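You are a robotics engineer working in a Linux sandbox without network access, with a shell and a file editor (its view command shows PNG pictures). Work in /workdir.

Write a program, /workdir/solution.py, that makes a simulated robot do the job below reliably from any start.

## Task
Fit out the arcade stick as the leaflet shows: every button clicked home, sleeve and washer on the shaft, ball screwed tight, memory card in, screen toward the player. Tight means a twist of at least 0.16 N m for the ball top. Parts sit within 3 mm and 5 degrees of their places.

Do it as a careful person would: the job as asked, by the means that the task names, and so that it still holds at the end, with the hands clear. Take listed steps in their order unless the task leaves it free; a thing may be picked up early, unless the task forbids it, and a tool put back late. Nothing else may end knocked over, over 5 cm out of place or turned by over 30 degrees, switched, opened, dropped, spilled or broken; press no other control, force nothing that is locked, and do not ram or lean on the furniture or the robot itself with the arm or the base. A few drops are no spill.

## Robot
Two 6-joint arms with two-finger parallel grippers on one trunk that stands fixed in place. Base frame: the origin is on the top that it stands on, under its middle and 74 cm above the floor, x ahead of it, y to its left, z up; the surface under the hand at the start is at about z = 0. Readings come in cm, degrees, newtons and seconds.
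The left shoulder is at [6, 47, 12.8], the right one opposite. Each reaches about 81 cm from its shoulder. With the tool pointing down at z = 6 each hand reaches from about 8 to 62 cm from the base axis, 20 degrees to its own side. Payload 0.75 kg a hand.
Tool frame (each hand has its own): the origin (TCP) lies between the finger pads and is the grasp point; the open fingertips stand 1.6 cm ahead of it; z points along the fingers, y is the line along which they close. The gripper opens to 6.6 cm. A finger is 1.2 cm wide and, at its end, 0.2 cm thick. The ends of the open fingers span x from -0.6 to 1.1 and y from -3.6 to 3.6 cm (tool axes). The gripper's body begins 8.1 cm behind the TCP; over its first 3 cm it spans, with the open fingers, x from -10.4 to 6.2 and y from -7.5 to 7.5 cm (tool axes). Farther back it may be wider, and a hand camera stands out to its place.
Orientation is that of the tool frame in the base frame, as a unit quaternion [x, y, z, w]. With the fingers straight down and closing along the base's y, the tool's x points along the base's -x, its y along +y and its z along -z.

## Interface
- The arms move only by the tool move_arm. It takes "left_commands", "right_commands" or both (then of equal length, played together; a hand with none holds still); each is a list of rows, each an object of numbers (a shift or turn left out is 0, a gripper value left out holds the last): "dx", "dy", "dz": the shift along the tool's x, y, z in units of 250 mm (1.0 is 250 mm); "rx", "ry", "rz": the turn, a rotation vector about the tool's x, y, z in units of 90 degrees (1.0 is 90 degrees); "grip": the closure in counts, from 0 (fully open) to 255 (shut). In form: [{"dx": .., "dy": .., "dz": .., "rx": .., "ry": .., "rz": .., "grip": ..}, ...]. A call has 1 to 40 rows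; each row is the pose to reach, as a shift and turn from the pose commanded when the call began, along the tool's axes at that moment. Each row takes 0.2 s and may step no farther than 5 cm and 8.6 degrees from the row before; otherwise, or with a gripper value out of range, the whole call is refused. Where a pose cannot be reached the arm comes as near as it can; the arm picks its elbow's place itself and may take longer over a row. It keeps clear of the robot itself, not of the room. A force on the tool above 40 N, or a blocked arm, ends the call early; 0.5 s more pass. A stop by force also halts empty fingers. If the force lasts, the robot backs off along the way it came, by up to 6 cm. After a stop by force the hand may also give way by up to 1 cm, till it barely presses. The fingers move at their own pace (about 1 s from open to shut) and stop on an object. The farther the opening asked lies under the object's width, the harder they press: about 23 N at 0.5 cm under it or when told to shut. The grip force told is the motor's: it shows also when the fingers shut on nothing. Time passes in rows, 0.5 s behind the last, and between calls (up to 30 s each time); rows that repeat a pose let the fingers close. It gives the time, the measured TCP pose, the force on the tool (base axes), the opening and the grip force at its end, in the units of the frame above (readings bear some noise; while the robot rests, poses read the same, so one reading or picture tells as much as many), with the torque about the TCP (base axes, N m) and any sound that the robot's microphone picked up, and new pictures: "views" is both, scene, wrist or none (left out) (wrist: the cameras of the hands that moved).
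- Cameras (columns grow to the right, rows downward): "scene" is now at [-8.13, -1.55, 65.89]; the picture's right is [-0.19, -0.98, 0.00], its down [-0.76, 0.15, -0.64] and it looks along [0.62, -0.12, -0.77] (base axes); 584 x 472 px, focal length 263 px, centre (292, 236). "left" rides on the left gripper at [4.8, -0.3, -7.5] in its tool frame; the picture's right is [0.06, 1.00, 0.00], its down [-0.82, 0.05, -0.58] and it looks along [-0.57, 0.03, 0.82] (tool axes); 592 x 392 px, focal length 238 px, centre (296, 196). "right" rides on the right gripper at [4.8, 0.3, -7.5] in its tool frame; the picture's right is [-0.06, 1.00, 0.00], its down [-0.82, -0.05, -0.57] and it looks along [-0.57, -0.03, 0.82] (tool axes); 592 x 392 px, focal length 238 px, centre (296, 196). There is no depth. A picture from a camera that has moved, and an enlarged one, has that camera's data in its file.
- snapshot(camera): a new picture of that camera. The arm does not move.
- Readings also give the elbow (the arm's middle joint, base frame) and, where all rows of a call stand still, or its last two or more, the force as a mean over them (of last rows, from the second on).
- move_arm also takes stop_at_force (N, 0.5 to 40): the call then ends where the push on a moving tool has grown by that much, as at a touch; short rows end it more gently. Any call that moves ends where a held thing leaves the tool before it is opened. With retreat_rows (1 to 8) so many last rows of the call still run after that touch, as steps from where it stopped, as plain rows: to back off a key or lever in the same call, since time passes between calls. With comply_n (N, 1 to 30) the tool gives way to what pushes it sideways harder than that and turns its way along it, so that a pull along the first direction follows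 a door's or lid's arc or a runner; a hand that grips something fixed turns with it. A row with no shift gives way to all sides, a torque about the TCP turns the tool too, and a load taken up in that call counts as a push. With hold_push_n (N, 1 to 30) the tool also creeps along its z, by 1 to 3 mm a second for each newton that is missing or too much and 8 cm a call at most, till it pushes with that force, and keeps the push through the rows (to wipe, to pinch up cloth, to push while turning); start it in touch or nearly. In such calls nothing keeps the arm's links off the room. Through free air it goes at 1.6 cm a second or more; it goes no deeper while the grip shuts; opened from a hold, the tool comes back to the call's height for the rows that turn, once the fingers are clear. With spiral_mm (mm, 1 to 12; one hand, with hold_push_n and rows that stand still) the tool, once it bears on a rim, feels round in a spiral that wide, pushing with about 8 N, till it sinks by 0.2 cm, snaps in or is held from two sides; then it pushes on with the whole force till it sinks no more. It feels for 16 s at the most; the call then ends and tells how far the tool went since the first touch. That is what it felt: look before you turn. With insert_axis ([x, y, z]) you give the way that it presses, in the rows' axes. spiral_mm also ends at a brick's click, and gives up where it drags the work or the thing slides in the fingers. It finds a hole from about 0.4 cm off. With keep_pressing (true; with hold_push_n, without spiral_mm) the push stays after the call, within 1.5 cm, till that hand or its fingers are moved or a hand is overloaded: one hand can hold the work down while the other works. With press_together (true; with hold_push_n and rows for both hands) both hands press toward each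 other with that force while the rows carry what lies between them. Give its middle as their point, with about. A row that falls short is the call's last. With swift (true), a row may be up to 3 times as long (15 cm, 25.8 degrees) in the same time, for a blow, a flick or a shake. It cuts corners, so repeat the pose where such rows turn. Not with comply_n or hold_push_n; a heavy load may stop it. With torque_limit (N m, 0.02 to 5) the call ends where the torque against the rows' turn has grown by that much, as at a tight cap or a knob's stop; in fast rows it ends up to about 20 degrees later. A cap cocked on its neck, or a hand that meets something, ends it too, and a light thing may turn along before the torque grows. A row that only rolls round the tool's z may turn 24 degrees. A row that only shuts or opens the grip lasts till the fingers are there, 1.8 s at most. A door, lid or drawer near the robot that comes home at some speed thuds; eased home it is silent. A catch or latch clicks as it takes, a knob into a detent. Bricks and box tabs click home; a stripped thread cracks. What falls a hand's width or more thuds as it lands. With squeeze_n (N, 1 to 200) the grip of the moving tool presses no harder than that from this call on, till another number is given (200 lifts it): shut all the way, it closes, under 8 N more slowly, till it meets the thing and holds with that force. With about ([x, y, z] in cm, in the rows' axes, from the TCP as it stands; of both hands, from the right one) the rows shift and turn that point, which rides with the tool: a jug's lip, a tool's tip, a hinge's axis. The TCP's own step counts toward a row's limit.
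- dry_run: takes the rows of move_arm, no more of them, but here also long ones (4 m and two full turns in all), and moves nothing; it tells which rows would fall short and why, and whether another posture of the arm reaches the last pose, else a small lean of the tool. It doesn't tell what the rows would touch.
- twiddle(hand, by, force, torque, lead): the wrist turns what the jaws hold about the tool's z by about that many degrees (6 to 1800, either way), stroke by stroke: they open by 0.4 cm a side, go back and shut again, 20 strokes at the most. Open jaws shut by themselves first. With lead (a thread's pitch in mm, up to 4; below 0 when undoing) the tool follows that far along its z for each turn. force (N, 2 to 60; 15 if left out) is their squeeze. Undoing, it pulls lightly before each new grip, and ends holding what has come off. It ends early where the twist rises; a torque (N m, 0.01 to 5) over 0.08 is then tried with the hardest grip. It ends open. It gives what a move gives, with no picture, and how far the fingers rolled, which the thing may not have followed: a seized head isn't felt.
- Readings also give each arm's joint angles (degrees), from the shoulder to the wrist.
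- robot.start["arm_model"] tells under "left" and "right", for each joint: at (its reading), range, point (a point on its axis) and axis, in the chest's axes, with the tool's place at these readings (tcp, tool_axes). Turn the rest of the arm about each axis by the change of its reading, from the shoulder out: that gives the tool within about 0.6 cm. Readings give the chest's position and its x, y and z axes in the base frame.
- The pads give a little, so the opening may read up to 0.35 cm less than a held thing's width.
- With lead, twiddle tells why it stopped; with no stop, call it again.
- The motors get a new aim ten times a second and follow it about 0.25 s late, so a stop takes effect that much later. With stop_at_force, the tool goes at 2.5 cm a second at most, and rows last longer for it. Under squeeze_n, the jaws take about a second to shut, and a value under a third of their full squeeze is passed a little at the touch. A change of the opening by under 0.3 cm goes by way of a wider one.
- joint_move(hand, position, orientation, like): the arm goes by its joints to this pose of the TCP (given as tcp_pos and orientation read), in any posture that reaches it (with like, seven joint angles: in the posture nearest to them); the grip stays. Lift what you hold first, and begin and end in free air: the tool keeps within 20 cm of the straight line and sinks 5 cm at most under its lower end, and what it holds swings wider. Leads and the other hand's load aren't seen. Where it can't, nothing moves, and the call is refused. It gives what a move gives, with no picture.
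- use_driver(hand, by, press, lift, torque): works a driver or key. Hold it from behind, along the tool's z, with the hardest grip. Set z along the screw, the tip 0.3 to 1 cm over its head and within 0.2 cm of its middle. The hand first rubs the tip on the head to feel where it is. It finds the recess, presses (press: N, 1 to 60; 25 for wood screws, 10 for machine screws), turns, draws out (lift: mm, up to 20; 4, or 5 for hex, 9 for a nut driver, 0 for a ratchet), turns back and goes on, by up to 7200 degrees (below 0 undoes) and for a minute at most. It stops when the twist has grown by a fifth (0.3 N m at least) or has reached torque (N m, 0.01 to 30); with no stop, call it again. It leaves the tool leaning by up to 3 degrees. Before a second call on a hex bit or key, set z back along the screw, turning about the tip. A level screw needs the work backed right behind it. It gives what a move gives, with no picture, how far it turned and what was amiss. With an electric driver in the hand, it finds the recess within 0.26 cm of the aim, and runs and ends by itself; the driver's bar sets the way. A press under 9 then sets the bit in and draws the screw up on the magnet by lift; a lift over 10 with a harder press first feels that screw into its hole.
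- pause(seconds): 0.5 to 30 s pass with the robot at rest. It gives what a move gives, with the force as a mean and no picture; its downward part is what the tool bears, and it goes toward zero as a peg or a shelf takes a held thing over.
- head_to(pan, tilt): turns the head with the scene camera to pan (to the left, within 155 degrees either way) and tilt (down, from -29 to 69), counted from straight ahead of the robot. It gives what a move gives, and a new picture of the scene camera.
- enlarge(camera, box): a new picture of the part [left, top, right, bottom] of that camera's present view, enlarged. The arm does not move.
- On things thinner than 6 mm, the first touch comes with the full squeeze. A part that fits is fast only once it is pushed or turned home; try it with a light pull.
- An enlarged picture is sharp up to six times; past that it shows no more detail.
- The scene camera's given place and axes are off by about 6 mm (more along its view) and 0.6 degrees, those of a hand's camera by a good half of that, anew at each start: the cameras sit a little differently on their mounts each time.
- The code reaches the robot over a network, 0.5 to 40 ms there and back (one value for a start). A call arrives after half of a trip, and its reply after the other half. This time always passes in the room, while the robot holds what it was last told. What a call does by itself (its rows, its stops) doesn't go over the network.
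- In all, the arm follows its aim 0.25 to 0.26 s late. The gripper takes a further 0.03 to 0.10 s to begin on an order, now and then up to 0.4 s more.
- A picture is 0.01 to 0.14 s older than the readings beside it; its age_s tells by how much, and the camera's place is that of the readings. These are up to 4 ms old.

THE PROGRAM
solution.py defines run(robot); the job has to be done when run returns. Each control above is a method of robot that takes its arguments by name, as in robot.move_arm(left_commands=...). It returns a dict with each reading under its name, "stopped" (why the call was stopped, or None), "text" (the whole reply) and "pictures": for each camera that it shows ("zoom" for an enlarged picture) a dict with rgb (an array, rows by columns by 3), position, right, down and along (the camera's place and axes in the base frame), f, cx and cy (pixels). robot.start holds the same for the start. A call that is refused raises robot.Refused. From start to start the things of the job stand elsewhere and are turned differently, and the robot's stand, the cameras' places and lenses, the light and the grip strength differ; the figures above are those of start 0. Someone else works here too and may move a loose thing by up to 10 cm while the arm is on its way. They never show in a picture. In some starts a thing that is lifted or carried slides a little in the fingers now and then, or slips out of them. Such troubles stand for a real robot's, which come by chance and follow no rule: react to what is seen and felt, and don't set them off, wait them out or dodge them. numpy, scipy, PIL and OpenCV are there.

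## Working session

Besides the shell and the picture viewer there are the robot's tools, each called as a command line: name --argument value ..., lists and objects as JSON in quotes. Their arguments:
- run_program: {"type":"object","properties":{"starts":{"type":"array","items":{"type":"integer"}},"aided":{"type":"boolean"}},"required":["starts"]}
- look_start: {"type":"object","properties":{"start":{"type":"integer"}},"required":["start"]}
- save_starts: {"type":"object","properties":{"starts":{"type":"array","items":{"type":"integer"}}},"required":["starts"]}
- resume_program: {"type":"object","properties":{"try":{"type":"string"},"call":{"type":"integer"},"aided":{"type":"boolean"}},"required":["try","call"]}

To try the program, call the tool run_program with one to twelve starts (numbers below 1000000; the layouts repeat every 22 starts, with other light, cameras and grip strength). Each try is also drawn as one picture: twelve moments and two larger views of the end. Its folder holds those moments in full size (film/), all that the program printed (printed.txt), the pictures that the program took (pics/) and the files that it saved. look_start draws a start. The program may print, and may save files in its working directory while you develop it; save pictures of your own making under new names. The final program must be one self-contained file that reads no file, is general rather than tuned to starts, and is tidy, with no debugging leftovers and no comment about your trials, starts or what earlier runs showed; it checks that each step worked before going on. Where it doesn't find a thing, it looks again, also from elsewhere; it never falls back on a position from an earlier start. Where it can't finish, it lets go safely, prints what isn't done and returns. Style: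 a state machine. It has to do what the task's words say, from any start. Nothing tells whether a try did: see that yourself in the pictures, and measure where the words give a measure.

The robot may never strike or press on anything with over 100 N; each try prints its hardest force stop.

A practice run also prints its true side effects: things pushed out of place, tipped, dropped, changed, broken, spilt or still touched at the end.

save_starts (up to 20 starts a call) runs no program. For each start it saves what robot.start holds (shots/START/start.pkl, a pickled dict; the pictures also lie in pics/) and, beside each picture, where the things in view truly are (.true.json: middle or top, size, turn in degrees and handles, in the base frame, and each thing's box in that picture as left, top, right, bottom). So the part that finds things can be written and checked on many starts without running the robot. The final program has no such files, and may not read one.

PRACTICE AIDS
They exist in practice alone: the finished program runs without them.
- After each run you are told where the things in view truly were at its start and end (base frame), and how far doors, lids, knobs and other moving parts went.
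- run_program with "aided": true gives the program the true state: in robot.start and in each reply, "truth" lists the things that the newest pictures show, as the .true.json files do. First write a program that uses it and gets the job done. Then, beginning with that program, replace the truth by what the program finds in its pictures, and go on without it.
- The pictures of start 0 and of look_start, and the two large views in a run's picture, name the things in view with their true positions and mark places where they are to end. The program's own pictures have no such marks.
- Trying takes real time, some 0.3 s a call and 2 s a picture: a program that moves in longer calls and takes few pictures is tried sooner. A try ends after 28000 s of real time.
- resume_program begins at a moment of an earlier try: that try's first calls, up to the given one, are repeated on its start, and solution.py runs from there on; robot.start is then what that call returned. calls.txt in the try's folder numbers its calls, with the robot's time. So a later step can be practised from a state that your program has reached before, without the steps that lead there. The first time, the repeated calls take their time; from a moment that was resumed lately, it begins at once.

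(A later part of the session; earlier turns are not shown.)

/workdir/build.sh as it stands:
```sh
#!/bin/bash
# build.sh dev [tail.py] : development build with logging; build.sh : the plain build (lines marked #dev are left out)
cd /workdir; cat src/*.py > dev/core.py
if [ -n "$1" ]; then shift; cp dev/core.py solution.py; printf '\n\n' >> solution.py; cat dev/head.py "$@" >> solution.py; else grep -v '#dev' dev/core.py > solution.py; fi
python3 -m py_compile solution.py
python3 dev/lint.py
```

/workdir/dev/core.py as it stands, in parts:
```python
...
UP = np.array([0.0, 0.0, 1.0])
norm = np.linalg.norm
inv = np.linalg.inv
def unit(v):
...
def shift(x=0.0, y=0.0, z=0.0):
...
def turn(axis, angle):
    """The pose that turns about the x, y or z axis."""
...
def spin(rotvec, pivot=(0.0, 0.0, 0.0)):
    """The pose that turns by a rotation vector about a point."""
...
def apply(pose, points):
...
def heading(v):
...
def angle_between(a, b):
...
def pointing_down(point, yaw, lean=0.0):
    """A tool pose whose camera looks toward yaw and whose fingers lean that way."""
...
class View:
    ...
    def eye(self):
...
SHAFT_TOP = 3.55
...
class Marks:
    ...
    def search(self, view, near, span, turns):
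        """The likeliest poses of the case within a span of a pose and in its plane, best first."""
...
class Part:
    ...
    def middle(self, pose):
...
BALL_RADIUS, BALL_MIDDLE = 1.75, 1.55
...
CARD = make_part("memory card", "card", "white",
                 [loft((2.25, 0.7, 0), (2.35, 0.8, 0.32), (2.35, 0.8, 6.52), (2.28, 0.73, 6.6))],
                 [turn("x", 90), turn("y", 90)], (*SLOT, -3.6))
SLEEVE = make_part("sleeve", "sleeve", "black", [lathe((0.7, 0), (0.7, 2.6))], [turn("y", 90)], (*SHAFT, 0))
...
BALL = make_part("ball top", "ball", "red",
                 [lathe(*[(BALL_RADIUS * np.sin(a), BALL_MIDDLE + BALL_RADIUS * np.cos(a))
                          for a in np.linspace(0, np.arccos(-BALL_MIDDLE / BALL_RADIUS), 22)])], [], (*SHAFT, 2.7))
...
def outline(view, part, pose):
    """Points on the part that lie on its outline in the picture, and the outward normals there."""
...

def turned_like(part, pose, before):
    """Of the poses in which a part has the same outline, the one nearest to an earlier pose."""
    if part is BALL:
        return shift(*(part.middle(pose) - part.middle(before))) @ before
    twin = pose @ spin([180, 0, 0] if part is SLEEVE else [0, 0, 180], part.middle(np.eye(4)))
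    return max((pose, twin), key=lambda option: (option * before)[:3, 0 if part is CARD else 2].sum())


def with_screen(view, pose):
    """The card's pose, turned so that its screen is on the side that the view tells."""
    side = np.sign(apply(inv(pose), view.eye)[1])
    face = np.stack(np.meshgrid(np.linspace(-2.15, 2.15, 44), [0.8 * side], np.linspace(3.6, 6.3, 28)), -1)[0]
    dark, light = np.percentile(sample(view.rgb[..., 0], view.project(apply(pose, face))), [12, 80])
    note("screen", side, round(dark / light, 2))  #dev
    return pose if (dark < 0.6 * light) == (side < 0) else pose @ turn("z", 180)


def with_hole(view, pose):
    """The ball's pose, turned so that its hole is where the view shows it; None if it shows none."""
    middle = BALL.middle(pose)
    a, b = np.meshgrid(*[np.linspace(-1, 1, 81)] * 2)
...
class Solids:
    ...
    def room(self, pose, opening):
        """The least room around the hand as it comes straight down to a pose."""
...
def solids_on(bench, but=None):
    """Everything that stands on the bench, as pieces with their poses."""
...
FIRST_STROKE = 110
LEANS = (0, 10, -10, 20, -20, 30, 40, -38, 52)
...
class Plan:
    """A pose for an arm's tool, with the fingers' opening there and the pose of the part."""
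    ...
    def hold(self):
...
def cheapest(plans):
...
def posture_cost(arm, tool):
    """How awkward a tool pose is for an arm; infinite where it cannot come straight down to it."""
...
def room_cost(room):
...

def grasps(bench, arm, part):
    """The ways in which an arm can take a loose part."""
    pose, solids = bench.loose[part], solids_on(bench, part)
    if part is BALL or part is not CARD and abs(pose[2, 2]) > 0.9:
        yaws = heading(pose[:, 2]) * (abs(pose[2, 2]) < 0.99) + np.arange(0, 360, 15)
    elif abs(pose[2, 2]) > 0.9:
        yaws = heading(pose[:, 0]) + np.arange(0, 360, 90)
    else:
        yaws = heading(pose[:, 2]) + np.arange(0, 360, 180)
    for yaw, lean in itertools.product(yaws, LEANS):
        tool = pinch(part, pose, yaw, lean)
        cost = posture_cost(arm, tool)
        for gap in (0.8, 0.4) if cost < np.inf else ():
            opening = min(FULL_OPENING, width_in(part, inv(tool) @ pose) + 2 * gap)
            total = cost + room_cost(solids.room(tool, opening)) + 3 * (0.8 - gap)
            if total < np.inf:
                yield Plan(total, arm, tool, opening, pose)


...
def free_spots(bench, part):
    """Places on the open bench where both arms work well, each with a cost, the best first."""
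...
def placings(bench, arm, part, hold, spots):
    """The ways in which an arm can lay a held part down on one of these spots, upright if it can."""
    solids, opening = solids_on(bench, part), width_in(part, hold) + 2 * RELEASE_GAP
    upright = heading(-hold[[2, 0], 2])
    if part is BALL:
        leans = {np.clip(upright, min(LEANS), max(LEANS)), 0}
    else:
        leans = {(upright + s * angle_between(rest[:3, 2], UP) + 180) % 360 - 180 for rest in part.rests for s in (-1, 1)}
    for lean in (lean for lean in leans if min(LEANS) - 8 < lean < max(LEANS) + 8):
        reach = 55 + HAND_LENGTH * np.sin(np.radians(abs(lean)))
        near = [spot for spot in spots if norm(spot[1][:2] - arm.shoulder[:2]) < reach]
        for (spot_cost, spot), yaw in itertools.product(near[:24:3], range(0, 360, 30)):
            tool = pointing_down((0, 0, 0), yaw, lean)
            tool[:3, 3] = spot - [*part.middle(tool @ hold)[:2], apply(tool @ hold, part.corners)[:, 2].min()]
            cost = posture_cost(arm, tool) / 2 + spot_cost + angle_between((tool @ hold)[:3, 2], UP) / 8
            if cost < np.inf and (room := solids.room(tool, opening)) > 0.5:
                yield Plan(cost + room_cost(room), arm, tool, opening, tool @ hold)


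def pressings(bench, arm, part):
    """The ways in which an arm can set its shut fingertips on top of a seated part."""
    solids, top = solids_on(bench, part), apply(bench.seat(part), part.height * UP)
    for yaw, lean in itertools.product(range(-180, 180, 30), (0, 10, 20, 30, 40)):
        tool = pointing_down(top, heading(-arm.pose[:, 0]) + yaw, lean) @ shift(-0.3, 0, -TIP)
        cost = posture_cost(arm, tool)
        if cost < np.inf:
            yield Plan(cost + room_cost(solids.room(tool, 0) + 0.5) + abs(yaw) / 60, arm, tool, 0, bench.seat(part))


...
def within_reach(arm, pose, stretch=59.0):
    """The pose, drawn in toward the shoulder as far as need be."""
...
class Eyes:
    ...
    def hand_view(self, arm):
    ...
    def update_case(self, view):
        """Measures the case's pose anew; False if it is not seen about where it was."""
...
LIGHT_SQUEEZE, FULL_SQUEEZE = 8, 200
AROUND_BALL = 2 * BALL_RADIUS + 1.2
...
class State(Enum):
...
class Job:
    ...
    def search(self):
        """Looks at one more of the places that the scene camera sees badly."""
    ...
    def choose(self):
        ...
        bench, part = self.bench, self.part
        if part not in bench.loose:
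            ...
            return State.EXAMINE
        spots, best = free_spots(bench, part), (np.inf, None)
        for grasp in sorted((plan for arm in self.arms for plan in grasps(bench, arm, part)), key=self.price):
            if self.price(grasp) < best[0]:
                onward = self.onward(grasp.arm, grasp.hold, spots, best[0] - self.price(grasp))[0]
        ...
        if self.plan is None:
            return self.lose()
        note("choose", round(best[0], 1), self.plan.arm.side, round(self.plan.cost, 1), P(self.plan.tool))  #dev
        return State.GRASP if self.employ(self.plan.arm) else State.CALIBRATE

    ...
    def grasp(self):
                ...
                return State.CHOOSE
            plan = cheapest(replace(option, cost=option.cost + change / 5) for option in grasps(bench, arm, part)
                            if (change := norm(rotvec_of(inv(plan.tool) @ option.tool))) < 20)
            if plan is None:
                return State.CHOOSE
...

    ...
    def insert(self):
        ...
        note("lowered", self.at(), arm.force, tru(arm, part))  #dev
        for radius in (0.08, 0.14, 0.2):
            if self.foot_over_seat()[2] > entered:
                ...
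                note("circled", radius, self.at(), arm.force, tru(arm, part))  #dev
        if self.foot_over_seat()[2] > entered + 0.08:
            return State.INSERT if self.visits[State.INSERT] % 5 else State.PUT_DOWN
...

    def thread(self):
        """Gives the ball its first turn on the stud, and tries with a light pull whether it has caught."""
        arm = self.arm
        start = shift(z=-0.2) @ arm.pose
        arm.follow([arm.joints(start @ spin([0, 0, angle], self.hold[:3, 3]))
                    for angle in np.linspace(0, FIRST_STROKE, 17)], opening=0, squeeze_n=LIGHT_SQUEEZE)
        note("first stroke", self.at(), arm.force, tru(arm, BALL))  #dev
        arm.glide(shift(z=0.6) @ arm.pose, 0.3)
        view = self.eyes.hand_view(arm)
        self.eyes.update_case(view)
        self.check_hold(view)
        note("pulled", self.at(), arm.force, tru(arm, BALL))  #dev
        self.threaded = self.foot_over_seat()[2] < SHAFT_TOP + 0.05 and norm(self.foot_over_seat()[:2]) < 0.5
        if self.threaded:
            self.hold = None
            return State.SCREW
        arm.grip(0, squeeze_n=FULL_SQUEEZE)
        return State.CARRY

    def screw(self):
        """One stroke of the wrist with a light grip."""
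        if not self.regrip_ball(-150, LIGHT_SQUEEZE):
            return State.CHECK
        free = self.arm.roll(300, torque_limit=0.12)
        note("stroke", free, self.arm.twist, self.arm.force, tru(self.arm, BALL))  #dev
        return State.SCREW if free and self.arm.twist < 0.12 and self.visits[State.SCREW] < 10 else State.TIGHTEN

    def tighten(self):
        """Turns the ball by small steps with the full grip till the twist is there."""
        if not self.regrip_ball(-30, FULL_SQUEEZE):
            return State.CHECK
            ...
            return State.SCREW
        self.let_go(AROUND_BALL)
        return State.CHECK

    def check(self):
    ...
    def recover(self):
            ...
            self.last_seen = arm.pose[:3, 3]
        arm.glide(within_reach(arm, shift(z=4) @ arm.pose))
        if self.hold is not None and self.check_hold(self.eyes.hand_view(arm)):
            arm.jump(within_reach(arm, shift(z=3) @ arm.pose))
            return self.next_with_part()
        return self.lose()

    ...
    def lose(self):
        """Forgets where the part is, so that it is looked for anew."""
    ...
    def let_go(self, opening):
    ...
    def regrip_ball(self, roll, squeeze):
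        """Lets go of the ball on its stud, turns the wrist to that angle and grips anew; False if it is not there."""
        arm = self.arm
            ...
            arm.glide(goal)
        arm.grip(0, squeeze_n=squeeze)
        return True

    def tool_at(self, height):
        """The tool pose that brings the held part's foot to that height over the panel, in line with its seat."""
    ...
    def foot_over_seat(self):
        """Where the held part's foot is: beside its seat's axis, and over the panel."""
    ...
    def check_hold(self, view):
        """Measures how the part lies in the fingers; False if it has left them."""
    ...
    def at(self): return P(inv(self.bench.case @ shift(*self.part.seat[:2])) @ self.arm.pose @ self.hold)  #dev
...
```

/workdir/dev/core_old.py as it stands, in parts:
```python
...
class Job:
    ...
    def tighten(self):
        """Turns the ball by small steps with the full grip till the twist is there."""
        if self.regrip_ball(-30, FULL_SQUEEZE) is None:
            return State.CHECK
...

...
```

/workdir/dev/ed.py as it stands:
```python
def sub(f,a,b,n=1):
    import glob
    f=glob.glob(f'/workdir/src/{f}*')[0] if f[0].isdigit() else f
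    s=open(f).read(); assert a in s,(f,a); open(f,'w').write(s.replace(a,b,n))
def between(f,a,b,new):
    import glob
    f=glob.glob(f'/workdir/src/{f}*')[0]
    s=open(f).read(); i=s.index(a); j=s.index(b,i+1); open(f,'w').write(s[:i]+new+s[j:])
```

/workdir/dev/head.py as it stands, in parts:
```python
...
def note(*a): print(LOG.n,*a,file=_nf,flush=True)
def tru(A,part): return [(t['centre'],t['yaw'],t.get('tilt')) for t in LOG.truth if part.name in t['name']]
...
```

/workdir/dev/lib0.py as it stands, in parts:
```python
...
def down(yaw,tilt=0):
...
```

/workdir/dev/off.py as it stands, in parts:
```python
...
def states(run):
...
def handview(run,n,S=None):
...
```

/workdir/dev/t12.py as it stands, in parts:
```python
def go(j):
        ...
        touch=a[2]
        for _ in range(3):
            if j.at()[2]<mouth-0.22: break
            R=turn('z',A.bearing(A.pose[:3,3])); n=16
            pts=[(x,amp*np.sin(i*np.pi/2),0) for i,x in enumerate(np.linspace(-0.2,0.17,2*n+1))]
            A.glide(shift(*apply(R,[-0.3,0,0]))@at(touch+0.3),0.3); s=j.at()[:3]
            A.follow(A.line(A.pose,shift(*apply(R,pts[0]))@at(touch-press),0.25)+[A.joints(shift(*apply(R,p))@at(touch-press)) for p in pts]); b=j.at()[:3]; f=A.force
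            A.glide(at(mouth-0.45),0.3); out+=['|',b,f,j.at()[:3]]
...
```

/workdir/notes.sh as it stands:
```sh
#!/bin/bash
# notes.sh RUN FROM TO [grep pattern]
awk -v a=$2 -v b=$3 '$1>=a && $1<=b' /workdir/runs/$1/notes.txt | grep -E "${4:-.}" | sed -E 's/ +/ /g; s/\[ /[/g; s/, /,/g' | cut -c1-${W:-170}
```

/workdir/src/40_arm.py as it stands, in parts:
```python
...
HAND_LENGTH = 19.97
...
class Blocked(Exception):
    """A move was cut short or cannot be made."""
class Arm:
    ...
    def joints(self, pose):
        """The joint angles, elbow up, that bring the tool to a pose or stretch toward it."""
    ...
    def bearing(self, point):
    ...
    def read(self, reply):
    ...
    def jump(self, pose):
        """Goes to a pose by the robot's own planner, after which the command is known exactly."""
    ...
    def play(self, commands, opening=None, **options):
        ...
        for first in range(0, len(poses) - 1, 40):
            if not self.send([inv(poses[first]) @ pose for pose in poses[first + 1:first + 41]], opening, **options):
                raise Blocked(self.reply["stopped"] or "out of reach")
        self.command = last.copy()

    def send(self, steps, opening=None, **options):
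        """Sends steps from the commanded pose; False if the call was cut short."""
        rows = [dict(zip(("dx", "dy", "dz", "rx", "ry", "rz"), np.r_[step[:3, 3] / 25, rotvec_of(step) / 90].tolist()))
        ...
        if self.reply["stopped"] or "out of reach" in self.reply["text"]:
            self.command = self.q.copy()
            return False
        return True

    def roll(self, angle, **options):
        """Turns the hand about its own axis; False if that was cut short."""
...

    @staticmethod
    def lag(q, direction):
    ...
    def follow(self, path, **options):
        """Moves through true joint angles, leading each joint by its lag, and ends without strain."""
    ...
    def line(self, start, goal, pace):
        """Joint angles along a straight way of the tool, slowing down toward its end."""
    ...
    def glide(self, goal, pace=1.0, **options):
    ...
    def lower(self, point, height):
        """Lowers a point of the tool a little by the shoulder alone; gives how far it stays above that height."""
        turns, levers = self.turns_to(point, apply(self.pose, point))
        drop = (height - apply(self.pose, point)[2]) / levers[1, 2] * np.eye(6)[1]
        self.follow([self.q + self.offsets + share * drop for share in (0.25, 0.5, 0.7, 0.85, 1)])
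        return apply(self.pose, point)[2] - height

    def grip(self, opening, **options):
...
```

```bash
cd /workdir && cat > /tmp/e.py <<'E'
from ed import *
sub('40','for share in (0.25, 0.5, 0.7, 0.85, 1)])\n        return apply(self.pose, point)[2] - height\n','''for share in (0.2, 0.4, 0.55, 0.7, 0.8, 0.9, 1)])

    def sweep(self, touch):
        """Rubs the held part, which bears on something in that pose, outward in a fine zigzag till it drops in."""
        outward = turn("z", self.bearing(touch[:3, 3]))
        zigzag = np.c_[np.linspace(-0.2, 0.17, 33), 0.22 * np.sin(np.arange(33) * np.pi / 2), np.full(33, -0.3)]
        poses = [shift(*point) @ touch for point in apply(outward, zigzag)]
        self.glide(shift(*apply(outward, [-0.3, 0, 0.3])) @ touch, 0.3)
        self.follow(self.line(self.pose, poses[0], 0.25) + [self.joints(pose) for pose in poses])
''')
sub('40','"""Lowers a point of the tool a little by the shoulder alone; gives how far it stays above that height."""','"""Lowers a point of the tool a little, by the shoulder alone."""')
between('70','        for radius in (0.08, 0.14, 0.2):','        if self.foot_over_seat()[2] > entered + 0.08:','''        for _ in range(3):
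            if self.foot_over_seat()[2] > entered:
                arm.sweep(self.tool_at(self.foot_over_seat()[2]))
                arm.glide(self.tool_at(entered - 0.2), 0.3)
                note("swept", self.at(), arm.force, tru(arm, part))  #dev
''')
between('70','    def thread(self):','    def tighten(self):','''    def thread(self):
        """Gives the ball its first turn, pressed lightly onto the stud, and looks whether it sits on it."""
        arm = self.arm
        start = shift(z=-0.2) @ arm.pose
        arm.follow([arm.joints(start @ spin([0, 0, angle], self.hold[:3, 3]))
                    for angle in np.linspace(0, FIRST_STROKE, 17)], opening=0, squeeze_n=LIGHT_SQUEEZE)
        view = self.eyes.hand_view(arm)
        self.eyes.update_case(view)
        if not self.check_hold(view):
            return State.RECOVER
        note("first stroke", self.at(), arm.force, tru(arm, BALL))  #dev
        self.threaded = self.foot_over_seat()[2] < SHAFT_TOP - 0.1 and norm(self.foot_over_seat()[:2]) < 0.4
        if self.threaded:
            self.hold = None
            return State.SCREW
        arm.grip(0, squeeze_n=FULL_SQUEEZE)
        return State.CARRY

    def screw(self):
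        """One stroke of the wrist, with a grip so light that the pads slide once the ball is down."""
        arm, height = self.arm, self.regrip_ball(-150, LIGHT_SQUEEZE)
        if height is None:
            return State.CHECK
        if height > 0.5:
            arm.lower(np.zeros(3), arm.pose[2, 3] - 0.15)
        arm.roll(300)
        note("stroke", arm.twist, arm.force, tru(arm, BALL))  #dev
        return State.TIGHTEN if height < 0.08 or arm.twist > 0.13 or self.visits[State.SCREW] > 9 else State.SCREW

''')
sub('70','if not self.regrip_ball(-30, FULL_SQUEEZE):','if self.regrip_ball(-30, FULL_SQUEEZE) is None:')
sub('70','''turns the wrist to that angle and grips anew; False if it is not there."""''','''turns the wrist to that angle and grips anew.

        Gives how far the ball has yet to go down, or None if it is not there."""''')
sub('70','''            self.let_go(AROUND_BALL)
            return False
''','''            self.let_go(AROUND_BALL)
            return None
''')
sub('70','''        arm.grip(0, squeeze_n=squeeze)
        return True''','''        arm.grip(0, squeeze_n=squeeze)
        return height''')
between('40','    def roll(self, angle, **options):','    @staticmethod','''    def roll(self, angle):
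        """Turns the hand about its own axis."""
        self.command[5] += angle
        self.send([turn("z", a) for a in np.linspace(0, angle, int(abs(angle) / 23) + 2)[1:]])

''')
sub('40','''            if not self.send([inv(poses[first]) @ pose for pose in poses[first + 1:first + 41]], opening, **options):
                raise Blocked(self.reply["stopped"] or "out of reach")
''','''            self.send([inv(poses[first]) @ pose for pose in poses[first + 1:first + 41]], opening, **options)
''')
sub('40','"""Sends steps from the commanded pose; False if the call was cut short."""','"""Sends steps from the commanded pose."""')
sub('40','''            self.command = self.q.copy()
            return False
        return True
''','''            self.command = self.q.copy()
            raise Blocked(self.reply["stopped"] or "out of reach")
''')
between('30','def turned_like(','def with_screen','''def twin(part, pose):
    """The other pose in which a card or the sleeve has the same outline."""
    return pose @ spin([180, 0, 0] if part is SLEEVE else [0, 0, 180], part.middle(np.eye(4)))


def turned_like(part, pose, before):
    """Of the poses in which a part has the same outline, the one nearest to an earlier pose."""
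    if part is BALL:
        return shift(*(part.middle(pose) - part.middle(before))) @ before
    if part is CARD or part is SLEEVE and pose[2, 2] < 0.5:
        return max(pose, twin(part, pose), key=lambda option: (option * before)[:3, 0 if part is CARD else 2].sum())
    return pose


''')
sub('50','''def grasps(bench, arm, part):
    """The ways in which an arm can take a loose part."""
    pose, solids = bench.loose[part], solids_on(bench, part)''','''def grasps(bench, arm, part, pose):
    """The ways in which an arm can take a loose part that lies in this pose."""
    solids = solids_on(bench, part)''')
sub('70','''        spots, best = free_spots(bench, part), (np.inf, None)
        for grasp in sorted((plan for arm in self.arms for plan in grasps(bench, arm, part)), key=self.price):
''','''        spots, best, poses = free_spots(bench, part), (np.inf, None), [bench.loose[part]]
        if part is SLEEVE and poses[0][2, 2] < 0.5:
            poses.append(twin(part, poses[0]))
        plans = [plan for arm in self.arms for pose in poses for plan in grasps(bench, arm, part, pose)]
        for grasp in sorted(plans, key=self.price):
''')
sub('70','''            return self.lose()
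        note("choose"''','''            return self.lose()
        bench.loose[part] = self.plan.pose
        note("choose"''')
sub('70','''            plan = cheapest(replace(option, cost=option.cost + change / 5) for option in grasps(bench, arm, part)
''','''            plan = cheapest(replace(option, cost=option.cost + change / 5)
                            for option in grasps(bench, arm, part, bench.loose[part])
''')
between('50','    if part is BALL:\n        leans = {np.clip','def pressings','''    if part is BALL:
        steady = {np.clip(upright, min(LEANS), max(LEANS))}
    else:
        steady = {(upright + s * angle_between(rest[:3, 2], UP) + 180) % 360 - 180
                  for rest in part.rests for s in (-1, 1)}
    for lean in (lean for lean in {*steady, 0} if min(LEANS) - 8 < lean < max(LEANS) + 8):
        reach = 55 + HAND_LENGTH * np.sin(np.radians(abs(lean)))
        near = [spot for spot in spots if norm(spot[1][:2] - arm.shoulder[:2]) < reach]
        for (cost, spot), yaw in itertools.product(near[:24:3], range(0, 360, 30)):
            tool = pointing_down((0, 0, 0), yaw, lean)
            tool[:3, 3] = spot - [*part.middle(tool @ hold)[:2], apply(tool @ hold, part.corners)[:, 2].min()]
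            handy = UP - 0.25 * unit((spot - arm.shoulder) * [1, 1, 0])
            cost += posture_cost(arm, tool) / 2 + (angle_between((tool @ hold)[:3, 2], handy) - 14) / 8
            if cost < np.inf and (room := solids.room(tool, opening)) > 0.5:
                yield Plan(cost + room_cost(room) + 20 * (lean not in steady), arm, tool, opening, tool @ hold)


''')
sub('50','''on one of these spots, upright if it can."""''','''on one of these spots.

    Upright is best; else its top should point to the arm, for the next grasp to set it up."""''')
sub('70','''        arm.glide(within_reach(arm, shift(z=4) @ arm.pose))
        if self.hold is not None and self.check_hold(self.eyes.hand_view(arm)):
            arm.jump(within_reach(arm, shift(z=3) @ arm.pose))
''','''        rise = shift(z=3.5 if arm.pose[2, 3] < 20 else 0)
        arm.glide(within_reach(arm, rise @ arm.pose))
        if self.hold is not None and self.check_hold(self.eyes.hand_view(arm)):
            arm.jump(within_reach(arm, rise @ arm.pose))
''')
E
./py /tmp/e.py; ./resume.py 027_start9 311
```

```text
call 311 CHOOSE sleeve
```

resume_program --try "027_start9" --call 311 --aided true

```text
start 9: the program ran to its end; ended at 1972 s after 734 calls; force stops 0; side effects: none; picture: runs/030_start9/film.png
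truly, at the start (base frame, cm): arcade stick case middle [29.1, -15.8, 4.5], turned -93.0 degrees; shaft sleeve middle [9.1, 7.5, 0.7], turned 73.0 degrees; dust washer middle [18.9, 5.4, 1.9], turned -85.0 degrees; memory card middle [17.2, 14.2, 3.3], turned 179.0 degrees; large red button middle [13.7, -10.7, 1.5], turned 45.0 degrees; large yellow button middle [41.4, -34.8, 1.5], turned -36.0 degrees; large green button middle [13.8, -35.9, 1.5], turned -69.0 degrees; large blue button middle [45.2, -24.5, 1.5], turned -9.0 degrees; large white button middle [10.5, -23.8, 1.5], turned -60.0 degrees; large purple button middle [43.6, -14.4, 1.5], turned -148.0 degrees; small orange button middle [27.6, -46.8, 1.5], turned 7.0 degrees; small pink button middle [39.1, 4.7, 1.5], turned 2.0 degrees; ball top middle [25.3, 0.1, 1.7], turned -17.0 degrees; peg holder middle [18.9, 5.4, 1.2], turned -85.0 degrees; leaflet middle [59.8, -16.0, 13.3], turned -89.0 degrees; new fan middle [23.3, 35.5, 2.8], turned -90.0 degrees
truly, at the end (base frame, cm): arcade stick case middle [29.2, -15.6, 4.5], turned -93.0 degrees; shaft sleeve middle [28.4, -6.8, 6.6], turned -15.0 degrees; dust washer middle [28.4, -6.8, 5.4], turned -152.0 degrees; memory card middle [35.5, -13.7, 5.0], turned -93.0 degrees; large red button middle [24.5, -16.1, 4.6], turned 10.0 degrees; large yellow button middle [25.6, -20.0, 4.6], turned -15.0 degrees; large green button middle [25.4, -23.8, 4.6], turned -81.0 degrees; large blue button middle [28.5, -17.1, 4.6], turned 0.0 degrees; large white button middle [29.6, -20.9, 4.6], turned -80.0 degrees; large purple button middle [29.4, -24.7, 4.6], turned -157.0 degrees; small orange button middle [35.0, -22.7, 4.6], turned 50.0 degrees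; small pink button middle [34.8, -26.5, 4.6], turned -13.0 degrees; ball top middle [28.4, -6.7, 9.7], turned 88.0 degrees; new fan middle [23.3, 35.5, 2.8], turned -90.0 degrees; fan holder middle [23.3, 35.5, 0.9], turned -90.0 degrees; red scrap tray middle [36.3, 34.0, 1.3], turned -90.0 degrees
The arcade stick is fitted out.
```

```bash
cd /workdir && ./brief.py 030; W=150 ./notes.sh 030_start9 0 999 | grep -v -E 'down|free twist|==' | head -120
```

```text
runs/030_start9
  1 sleeve: prepare grasp put_down grasp carry insert*5 put_down grasp carry insert check
  141 ball: examine grasp put_down examine grasp carry insert*5 put_down examine grasp carry insert*5 put_down examine grasp carry insert*5 put_down examine grasp carry insert*5 put_down examine grasp put_down examine grasp put_down examine grasp carry insert thread carry insert thread screw*7 tighten check finish
  plain: 1
1 choose 12.8 right 5.0 [10. 7.29 1.71 11.26 36.29]
4 locate True 0.94 0.94 [7.58 7.84 0.37 -26.82 -85.91] [([9.1,7.5,0.7],73.0,90)]
6 locate False 0 0.95 [7.63 7.88 0.65 26.83 85.9 ] [([9.1,7.5,0.7],73.0,90)]
10 gripped [0.04 -0.04 0.07 -0.21 -0.16] 1.2 1.41 hold [1.93 0.03 1.89 -0.15 70.21]
12 held [1.96 -0.01 1.83 -0.23 69. ] 0.83 1.2
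14 held [1.96 -0.02 1.84 0.19 68.73] 0.91 1.2
20 put [43.32 -35.18 0.43 -44.91 77.17] [-0.86 -0.5 -0.01]
22 choose 12.1 right 8.7 [41.26 -36.37 1.54 26.16 -44.94]
25 locate True 0.66 0.64 [43.64 -35.03 0.35 -44.21 77.58] [([42.7,-35.8,0.7],-61.0,90)]
27 locate False 0 0.95 [43.61 -35.04 0.43 -44.29 78.34] [([42.7,-35.8,0.7],-61.0,90)]
33 gripped [-0.1 0.11 0.01 -0.06 1.66] 1.2 1.41 hold [-0.64 -0.17 2.59 0.22 -39.48]
35 held [-0.44 -0.16 2.86 2.44 -31.74] 0.56 1.2
35 carry 2.8 [29.14 -6.61 7.98 -3.92 31.72] [51.11 41.29 61.23 22.01 100.81 39.2 ]
37 held [-1. -0.07 3.04 0.61 -38. ] 0.62 1.2
40 held [-1.11 -0.04 3.14 -1.44 -40.2 ] 0.61 1.2
42 aimed [-0.06 0.02 3.34 0.06 -0.26]
43 lowered [0.01 -0.06 2.16 -0.93 -1.6 ] [-0.3 -1.2 -1. ] [([28.5,-6.8,9.6],-13.0,177)]
48 held [-1.11 -0.03 3.13 -1.69 -40.51] 0.59 1.2
50 aimed [-0.05 0.03 2.88 -0.06 -0.3 ]
51 lowered [-0.05 0.06 2.25 -0.46 -1. ] [1.2 0.3 -0.6] [([28.5,-6.8,9.7],-13.0,177)]
56 held [-1.11 -0.03 3.14 -1.74 -40.34] 0.59 1.2
58 aimed [-0.01 0.07 3.32 0.25 0.03]
59 lowered [-0.05 0.06 2.55 -0.3 -0.64] [1.9 2.2 0.8] [([28.5,-6.8,10.0],-13.0,177)]
62 swept [-0.07 0.04 2.14 -0.23 -0.15] [3.1 2.8 1.9] [([28.5,-6.8,9.6],-13.0,178)]
67 held [-1.11 -0.03 3.14 -1.83 -40.46] 0.59 1.2
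69 aimed [-0.03 0.06 3.3 0.26 -0.07]
70 lowered [0. 0.06 2.42 -0.25 -1.15] [-2.4 -3.8 -2. ] [([28.6,-6.8,9.8],-14.0,177)]
76 held [-1.09 -0.03 3.12 -1.74 -40.25] 0.61 1.2
78 aimed [-0.02 0.06 3.12 0.07 -0.01]
79 lowered [0.01 0.03 2.15 -0.46 -0.97] [0.3 0.9 0.1] [([28.6,-6.8,9.6],-15.0,177)]
83 held [-1.16 -0.04 3.24 -1.44 -39.68] 0.73 1.2
90 put [44.04 -47.91 -0.65 1.66 -0.18] [-0. -0.03 1. ]
92 choose 0.3 right 0.0 [44.28 -47.9 2.05 0. -0. ]
94 locate True 0.84 0.77 [44.21 -47.85 -0.31 1.66 -0.2 ] [([44.5,-47.8,1.9],-23.0,179)]
96 locate False 0 0.91 [44.25 -47.85 -0.31 -0.01 0.01] [([44.5,-47.8,1.9],-23.0,179)]
99 gripped [0.01 0.12 0.06 0.11 0.76] 1.27 1.41 hold [0.26 -0.12 2.77 0.31 -0.69]
101 held [0.29 -0.02 2.59 0.53 -1.79] 0.88 1.27
101 carry 0.3 [28.54 -6.88 7.77 -0.35 1.82] [60.08 24.97 84.02 1.47 72.22 40.07]
103 held [0.29 -0.02 2.64 0.63 -0.81] 0.77 1.27
106 held [0.3 -0.02 2.63 0.28 -0.33] 0.77 1.27
108 aimed [-0.08 0.02 3.56 0.06 0.21]
109 lowered [-0.01 0.03 2.27 -0.51 -1.17] [-0.3 0.1 -0.5] [([28.3,-6.9,8.9],-18.0,179)]
114 in True [-0.02 -0.02 0.32 -0.12 0.08] [0.7 0.2 -0.3] [([28.4,-6.9,7.0],-18.0,180)]
118 over_seat [-0.04 0.06 -0.2 0.43 0.29] 0.64
118 check -0.2046550385983359 [([28.3,-6.9,6.6],-15.0,180)]
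118 choose 1.1 right 0.9 [18.75 5.6 3.03 0. -0. ]
120 locate True 0.92 0.92 [18.72 5.5 2.09 0. 0.02] [([18.9,5.4,1.9],-85.0,0)]
122 locate False 0 0.91 [18.67 5.54 2.05 0. 0.01] [([18.9,5.4,1.9],-85.0,0)]
125 gripped [-0.03 -0.08 -0.06 -0.88 0.25] 3.63 3.8 hold [0.15 -0.01 1.09 0.01 -0.92]
127 held [0.17 -0.02 1.2 -0.42 -0.48] 0.98 3.63
127 carry 0.2 [28.34 -6.94 7.67 -0.49 0.47] [60.79 24.41 85.11 0.18 71.13 51.23]
129 held [0.16 -0.01 1.17 0.06 -0.74] 0.95 3.63
132 held [0.17 -0.01 1.19 -0.02 -1.86] 0.84 3.63
133 aimed [-0.06 0.01 3.12 -0.12 0.12]
134 lowered [0.02 -0.06 1.99 -0.69 -1.2 ] [0.6 1.8 0. ] [([28.3,-7.0,7.4],-150.0,2)]
137 in True [0.1 0.01 1.1 0.03 -0.18] [-1.6 -0.9 -0.8] [([28.3,-7.0,6.5],-151.0,1)]
141 over_seat [0.06 -0.02 0.07 -0.24 -0. ] 0.95
141 check 0.07112566111786478 [([28.3,-7.0,5.4],-152.0,0)]
143 locate True 0.66 0.66 [25.39 0.42 -0.4 0. -0. ] [([25.3,0.1,1.7],-17.0,125)]
144 hole 0
144 examined -22 [-0. -0. 1.] [([25.3,0.1,1.7],-17.0,125)]
144 choose 5.4 right 4.7 [25.43 0.49 1.52 0. -0. ]
146 locate True 0.56 0.58 [25.07 0.57 -0.35 0. -0. ] [([25.3,0.1,1.7],-17.0,125)]
148 locate False 0 0.52 [25.04 0.51 -0.21 0. -0. ] [([25.3,0.1,1.7],-17.0,125)]
151 gripped [-0.03 -0.06 -0.06 -0.56 0.33] 3.09 3.5 hold [-0.34 -0.04 1.96 0.35 -10.56]
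153 held [-0.02 -0.02 1.59 0.35 -10.56] 0.66 3.09
155 held [-0.09 -0.03 1.66 0.35 -10.56] 0.69 3.09
161 put [44.21 -47.97 -0.19 -0.33 -0.42] [-0.01 0.01 1. ]
165 locate True 0.89 0.89 [44.51 -48.04 -0.77 -0.33 -0.42] [([44.5,-47.8,1.7],-107.0,125)]
166 hole 0
166 examined -112 [-0.01 0.01 1. ] [([44.5,-47.8,1.7],-107.0,125)]
166 choose 0.8 right 0.0 [44.5 -48.03 1.27 0. -0. ]
168 locate True 0.92 0.92 [44.31 -48.01 -0.51 -0.33 -0.42] [([44.5,-47.8,1.7],-107.0,125)]
170 locate False 0 0.91 [44.31 -47.99 -0.39 -0.33 -0.42] [([44.5,-47.8,1.7],-107.0,125)]
173 gripped [0.03 0.09 -0.01 -0.06 0.96] 3.16 3.5 hold [-0.02 -0.09 2.04 0.27 -1.38]
175 held [0.03 -0.03 1.8 0.27 -1.38] 0.66 3.16
175 carry 0.9 [28.08 -7.02 9.85 -0.52 -1.23] [61.68 22.22 84.27 -1.38 73.38 -107.22]
177 held [0.09 -0.02 1.7 0.27 -1.38] 0.75 3.16
180 held [0.1 -0.02 1.7 0.27 -1.38] 0.77 3.16
183 aimed [-0.02 -0.01 4.47 -0.32 0.13]
184 lowered [0.02 -0.03 3.66 -0.74 -0.75] [0.5 -1.3 2.5] [([28.4,-6.8,10.6],62.0,125)]
187 swept [-0.14 0.09 3.65 0.05 0.45] [2.2 3.2 7.7] [([28.5,-6.7,10.6],63.0,124)]
190 swept [-0.13 0.06 3.67 0.06 0.56] [0.7 0.8 5.1] [([28.5,-6.7,10.6],63.0,124)]
193 swept [-0.13 0.1 3.64 0.17 0.44] [0.9 -0.4 5.2] [([28.5,-6.7,10.6],63.0,124)]
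196 held [0.1 -0.02 1.67 0.27 -1.38] 0.72 3.14
198 aimed [-0.03 -0.02 4.41 -0.05 -0.03]
199 lowered [0.01 -0.09 3.67 -0.59 -0.9 ] [-0.3 -0.5 1.7] [([28.4,-6.8,10.6],63.0,125)]
202 swept [-0.16 0.06 3.67 0.1 0.53] [-0.5 -0.1 4.2] [([28.5,-6.7,10.6],63.0,124)]
205 swept [-0.15 0.06 3.64 -0.02 0.43] [0.9 0.4 5.6] [([28.5,-6.7,10.6],63.0,124)]
208 swept [-0.17 0.05 3.66 0.22 0.52] [2.4 2.8 6.8] [([28.5,-6.7,10.6],63.0,124)]
211 held [0.09 -0.03 1.65 0.27 -1.38] 0.67 3.12
213 aimed [-0.03 0.02 4.42 -0.07 -0.26]
214 lowered [0.01 0. 3.63 -0.49 -1.03] [0.7 1.8 4.4] [([28.4,-6.8,10.5],63.0,125)]
217 swept [-0.14 0.07 3.64 0.09 0.3 ] [0. 0.8 4.5] [([28.5,-6.7,10.6],63.0,124)]
220 swept [-0.17 0.06 3.65 0.1 0.42] [1.4 2.5 6. ] [([28.5,-6.7,10.6],63.0,124)]
223 swept [-0.12 0.07 3.63 0.12 0.65] [-0.1 -0.2 5.8] [([28.5,-6.7,10.6],63.0,124)]
226 held [0.1 -0.02 1.62 0.27 -1.38] 0.73 3.11
230 aimed [-0.08 0.06 4.38 -0.23 0.1 ]
231 lowered [-0.04 0. 3.67 -0.65 -0.79] [-0.2 -0.6 2.2] [([28.4,-6.8,10.6],63.0,125)]
234 swept [-0.19 0.07 3.64 0.28 0.63] [0.3 2.6 5.1] [([28.5,-6.7,10.6],63.0,124)]
237 swept [-0.17 0.05 3.63 0.04 0.65] [1.5 2.1 4.4] [([28.4,-6.7,10.6],63.0,124)]
240 swept [-0.15 0.06 3.64 0.04 0.54] [1.2 3. 6. ] [([28.5,-6.7,10.6],63.0,124)]
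243 held [0.09 -0.03 1.59 0.27 -1.38] 0.7 3.09
248 aimed [-0.13 0.01 4.58 -0.58 0.34]
249 lowered [-0.04 -0.03 3.71 -1.14 -0.77] [-0.3 -1.8 -0.8] [([28.4,-6.8,10.6],62.0,125)]
252 swept [-0.19 0.1 3.69 0.25 0.61] [0.2 3.1 7.1] [([28.5,-6.7,10.6],63.0,124)]
255 swept [-0.15 0.06 3.69 0.26 0.72] [0.4 0.6 3.1] [([28.5,-6.7,10.6],63.0,124)]
258 swept [-0.08 0.07 3.7 0.13 0.62] [-0.7 0.2 3. ] [([28.5,-6.8,10.6],63.0,124)]
260 held [0.04 -0.03 1.62 0.27 -1.38] 0.67 3.09
265 put [44.24 -47.98 -0.13 -0.33 -0.53] [-0.01 0.01 1. ]
269 locate True 0.89 0.89 [44.55 -48.08 -0.78 -0.33 -0.53] [([44.5,-47.9,1.7],-107.0,125)]
270 hole 0
270 examined -112 [-0.01 0.01 1. ] [([44.5,-47.9,1.7],-107.0,125)]
270 choose 0.8 right 0.0 [44.54 -48.07 1.25 0. -0. ]
272 locate True 0.97 0.97 [44.3 -48.02 -0.52 -0.33 -0.53] [([44.5,-47.9,1.7],-107.0,125)]
274 locate False 0 0.91 [44.33 -48.02 -0.4 -0.33 -0.53] [([44.5,-47.9,1.7],-107.0,125)]
282 gripped [0.11 0.11 -0. 0.4 0.83] 3.16 3.5 hold [0.07 -0.14 2.05 0.74 -1.35]
284 held [0.16 -0.02 1.82 0.74 -1.35] 0.64 3.16
284 carry 0.9 [27.84 -6.77 9.85 -0.74 -1.16] [62.11 22.57 83.73 -1.43 73.82 -107.05]
286 held [0.22 -0.03 1.71 0.74 -1.35] 0.83 3.16
```

```bash
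cd /workdir && W=150 ./notes.sh 030_start9 43 66 'down'; W=150 ./notes.sh 030_start9 0 999 'hole|examined|first|stroke|twists'; rm -f /tmp/m?.png; fs=$(grep ' hole' runs/030_start9/notes.txt | awk '{printf "runs/030_start9/my/%04d_zoom.png ", $1}'); ./mont.py /tmp/m1.png 4 0.6 $fs
```

```text
44 down 1.37 0.17 [-0.7 -0.1 0. ]
45 down 0.92 0.62 [-2. -3.3 5.4]
52 down 1.45 0.07 [2.5 2.2 1. ]
53 down 0.97 0.52 [4.9 4.2 8.8]
63 down 1.38 0.19 [-1.9 -1.6 -0.7]
64 down 0.92 0.64 [1.3 0.9 8.2]
144 hole 0
144 examined -22 [-0. -0. 1.] [([25.3,0.1,1.7],-17.0,125)]
166 hole 0
166 examined -112 [-0.01 0.01 1. ] [([44.5,-47.8,1.7],-107.0,125)]
270 hole 0
270 examined -112 [-0.01 0.01 1. ] [([44.5,-47.9,1.7],-107.0,125)]
377 hole 0
377 examined -82 [-0.02 0.01 1. ] [([44.7,-48.3,1.6],-79.0,131)]
484 hole 0
484 examined -53 [-0.03 0.02 1. ] [([44.8,-47.9,1.6],-49.0,131)]
586 hole 140
586 examined 35 [0.33 -0.7 -0.63] [([45.0,-47.9,1.6],13.0,131)]
607 hole 0
607 examined -43 [-0.67 -0.34 0.66] [([42.7,-47.7,1.7],-7.0,54)]
630 hole 0
630 examined -62 [-0.18 0.02 0.98] [([45.2,-47.8,1.6],-23.0,0)]
656 first stroke [-0.16 0.1 3.57 2.64 -0.15] [2.9 1.6 2.6] [([28.5,-6.6,10.5],49.0,8)]
668 first stroke [0.06 0.04 3.31 2.48 -0.43] [1.9 -1.5 -0.2] [([28.5,-6.7,10.3],50.0,0)]
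676 stroke 0.04116344909134926 [1.6 -0.3 -0.2] [([28.5,-6.7,10.2],112.0,0)]
681 stroke 0.08201490433353398 [0.2 -1. -0.1] [([28.5,-6.7,10.1],176.0,0)]
687 stroke 0.032192869748676384 [1.8 0.8 -0.9] [([28.5,-6.7,10.0],-122.0,0)]
692 stroke 0.02283659444735987 [1.1 0. -0.4] [([28.5,-6.7,9.9],-64.0,0)]
698 stroke 0.020719693182590752 [2.9 1.5 -1.3] [([28.5,-6.7,9.8],-2.0,0)]
704 stroke 0.047227379663318234 [2. -0.2 0. ] [([28.5,-6.7,9.8],60.0,0)]
710 stroke 0.018912404826425998 [3.3 3.4 -0.3] [([28.4,-6.7,9.7],122.0,0)]
728 twists [0.07 0.06 0.06 0.11 0.09 0.15 0.17 0.21 0.21 0.25 0.29 0.34 0.33 0.31] [([28.4,-6.7,9.7],88.0,0)]
```

View /tmp/m1.png

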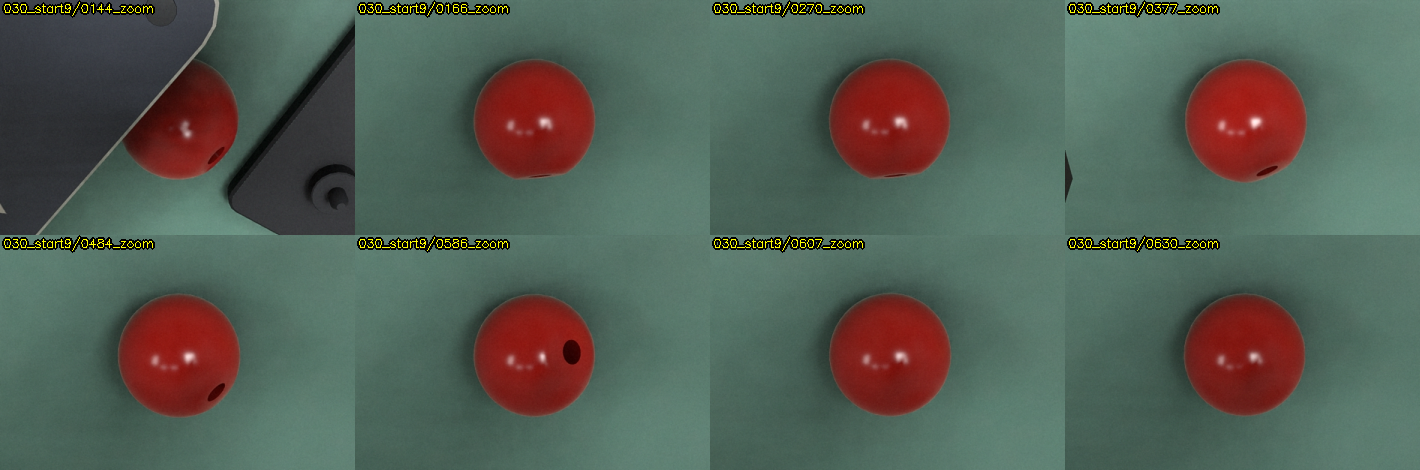

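```bash
cd /workdir && cat > /tmp/e.py <<'E'
from ed import *
between('30','def with_hole(view, pose):','def find_leaflet','''def hole_direction(view, middle):
    """The way in which the hole of the ball with that middle points; None if the view does not show it."""
    red = cv2.GaussianBlur(view.rgb[..., 0], (0, 0), 0.8)
    scale = view.focal / norm(middle - view.eye)
    around = cv2.morphologyEx(red, cv2.MORPH_CLOSE, cv2.getStructuringElement(cv2.MORPH_ELLIPSE, (int(scale) | 1,) * 2))
    rays = view.rays(np.stack(np.meshgrid(*map(np.arange, view.size)), -1))
    beside = view.eye + rays * (rays @ (middle - view.eye))[..., None] - middle
    dark = (red < 0.65 * around) & (around > 60) & (red > 1.8 * view.rgb[..., 1]) & (norm(beside, axis=2) < 1.62)
    note("hole", round(dark.sum() / scale ** 2, 3))  #dev
    if dark.sum() < 0.02 * scale ** 2:
        return None
    offset, ray = np.median(beside[dark], 0), np.median(rays[dark], 0)
    return unit(offset - ray * np.sqrt(max(0.1, BALL_MIDDLE ** 2 - offset @ offset)))


''')
E
./py /tmp/e.py
cat > /tmp/a.py <<'E'
from off import *
import re
for run in ['030_start9','027_start0','027_start2','027_start4','027_start8','027_start29','026_start5']:
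  S=states(run); N=open(f'runs/{run}/notes.txt').read()
  for n in map(int,re.findall(r'(\d+) hole',N)):
    v,b,A,s=handview(run,n,S); pose=[x for x in S if x['n']>=n][0]['loose']['ball top']
    d=hole_direction(v,BALL.middle(pose)); print(run,n,d if d is None else (round(heading(d)),round(angle_between(d,-UP))),re.search(rf'{n} examined.*\((.*)\)',N)[1])
E
./py /tmp/a.py; rm -f /tmp/m?.png; ./mont.py /tmp/m1.png 3 0.8 runs/030_start9/my/0047_right.png runs/030_start9/my/0048_zoom.png runs/030_start9/my/0132_zoom.png runs/030_start9/my/0106_zoom.png runs/030_start9/my/0118_right.png runs/027_start0/my/0407_zoom.png
```

```text
hole 1.077
030_start9 144 (-110, 137) [25.3, 0.1, 1.7], -17.0, 125
hole 0.0
030_start9 166 None [44.5, -47.8, 1.7], -107.0, 125
hole 0.0
030_start9 270 None [44.5, -47.9, 1.7], -107.0, 125
hole 0.038
030_start9 377 (26, 128) [44.7, -48.3, 1.6], -79.0, 131
hole 0.127
030_start9 484 (53, 124) [44.8, -47.9, 1.6], -49.0, 131
hole 0.321
030_start9 586 (116, 128) [45.0, -47.9, 1.6], 13.0, 131
hole 0.0
030_start9 607 None [42.7, -47.7, 1.7], -7.0, 54
hole 0.0
030_start9 630 None [45.2, -47.8, 1.6], -23.0, 0
hole 0.0
027_start0 511 None [47.7, -1.9, 1.6], 18.0, 0
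hole 0.0
027_start0 533 None [44.9, -47.7, 1.6], -27.0, 0
hole 0.0
027_start2 379 None [20.5, -1.2, 1.6], -109.0, 0
hole 0.0
027_start4 390 None [51.5, 12.8, 1.6], -164.0, 0
hole 0.0
027_start4 414 None [13.7, -10.1, 1.6], 136.0, 0
hole 0.0
027_start8 393 None [49.4, -9.2, 1.6], -90.0, 0
hole 0.0
027_start29 501 None [36.9, 13.8, 1.6], 12.0, 0
hole 0.0
026_start5 43 None [11.2, 2.7, 1.6], -14.0, 0
```

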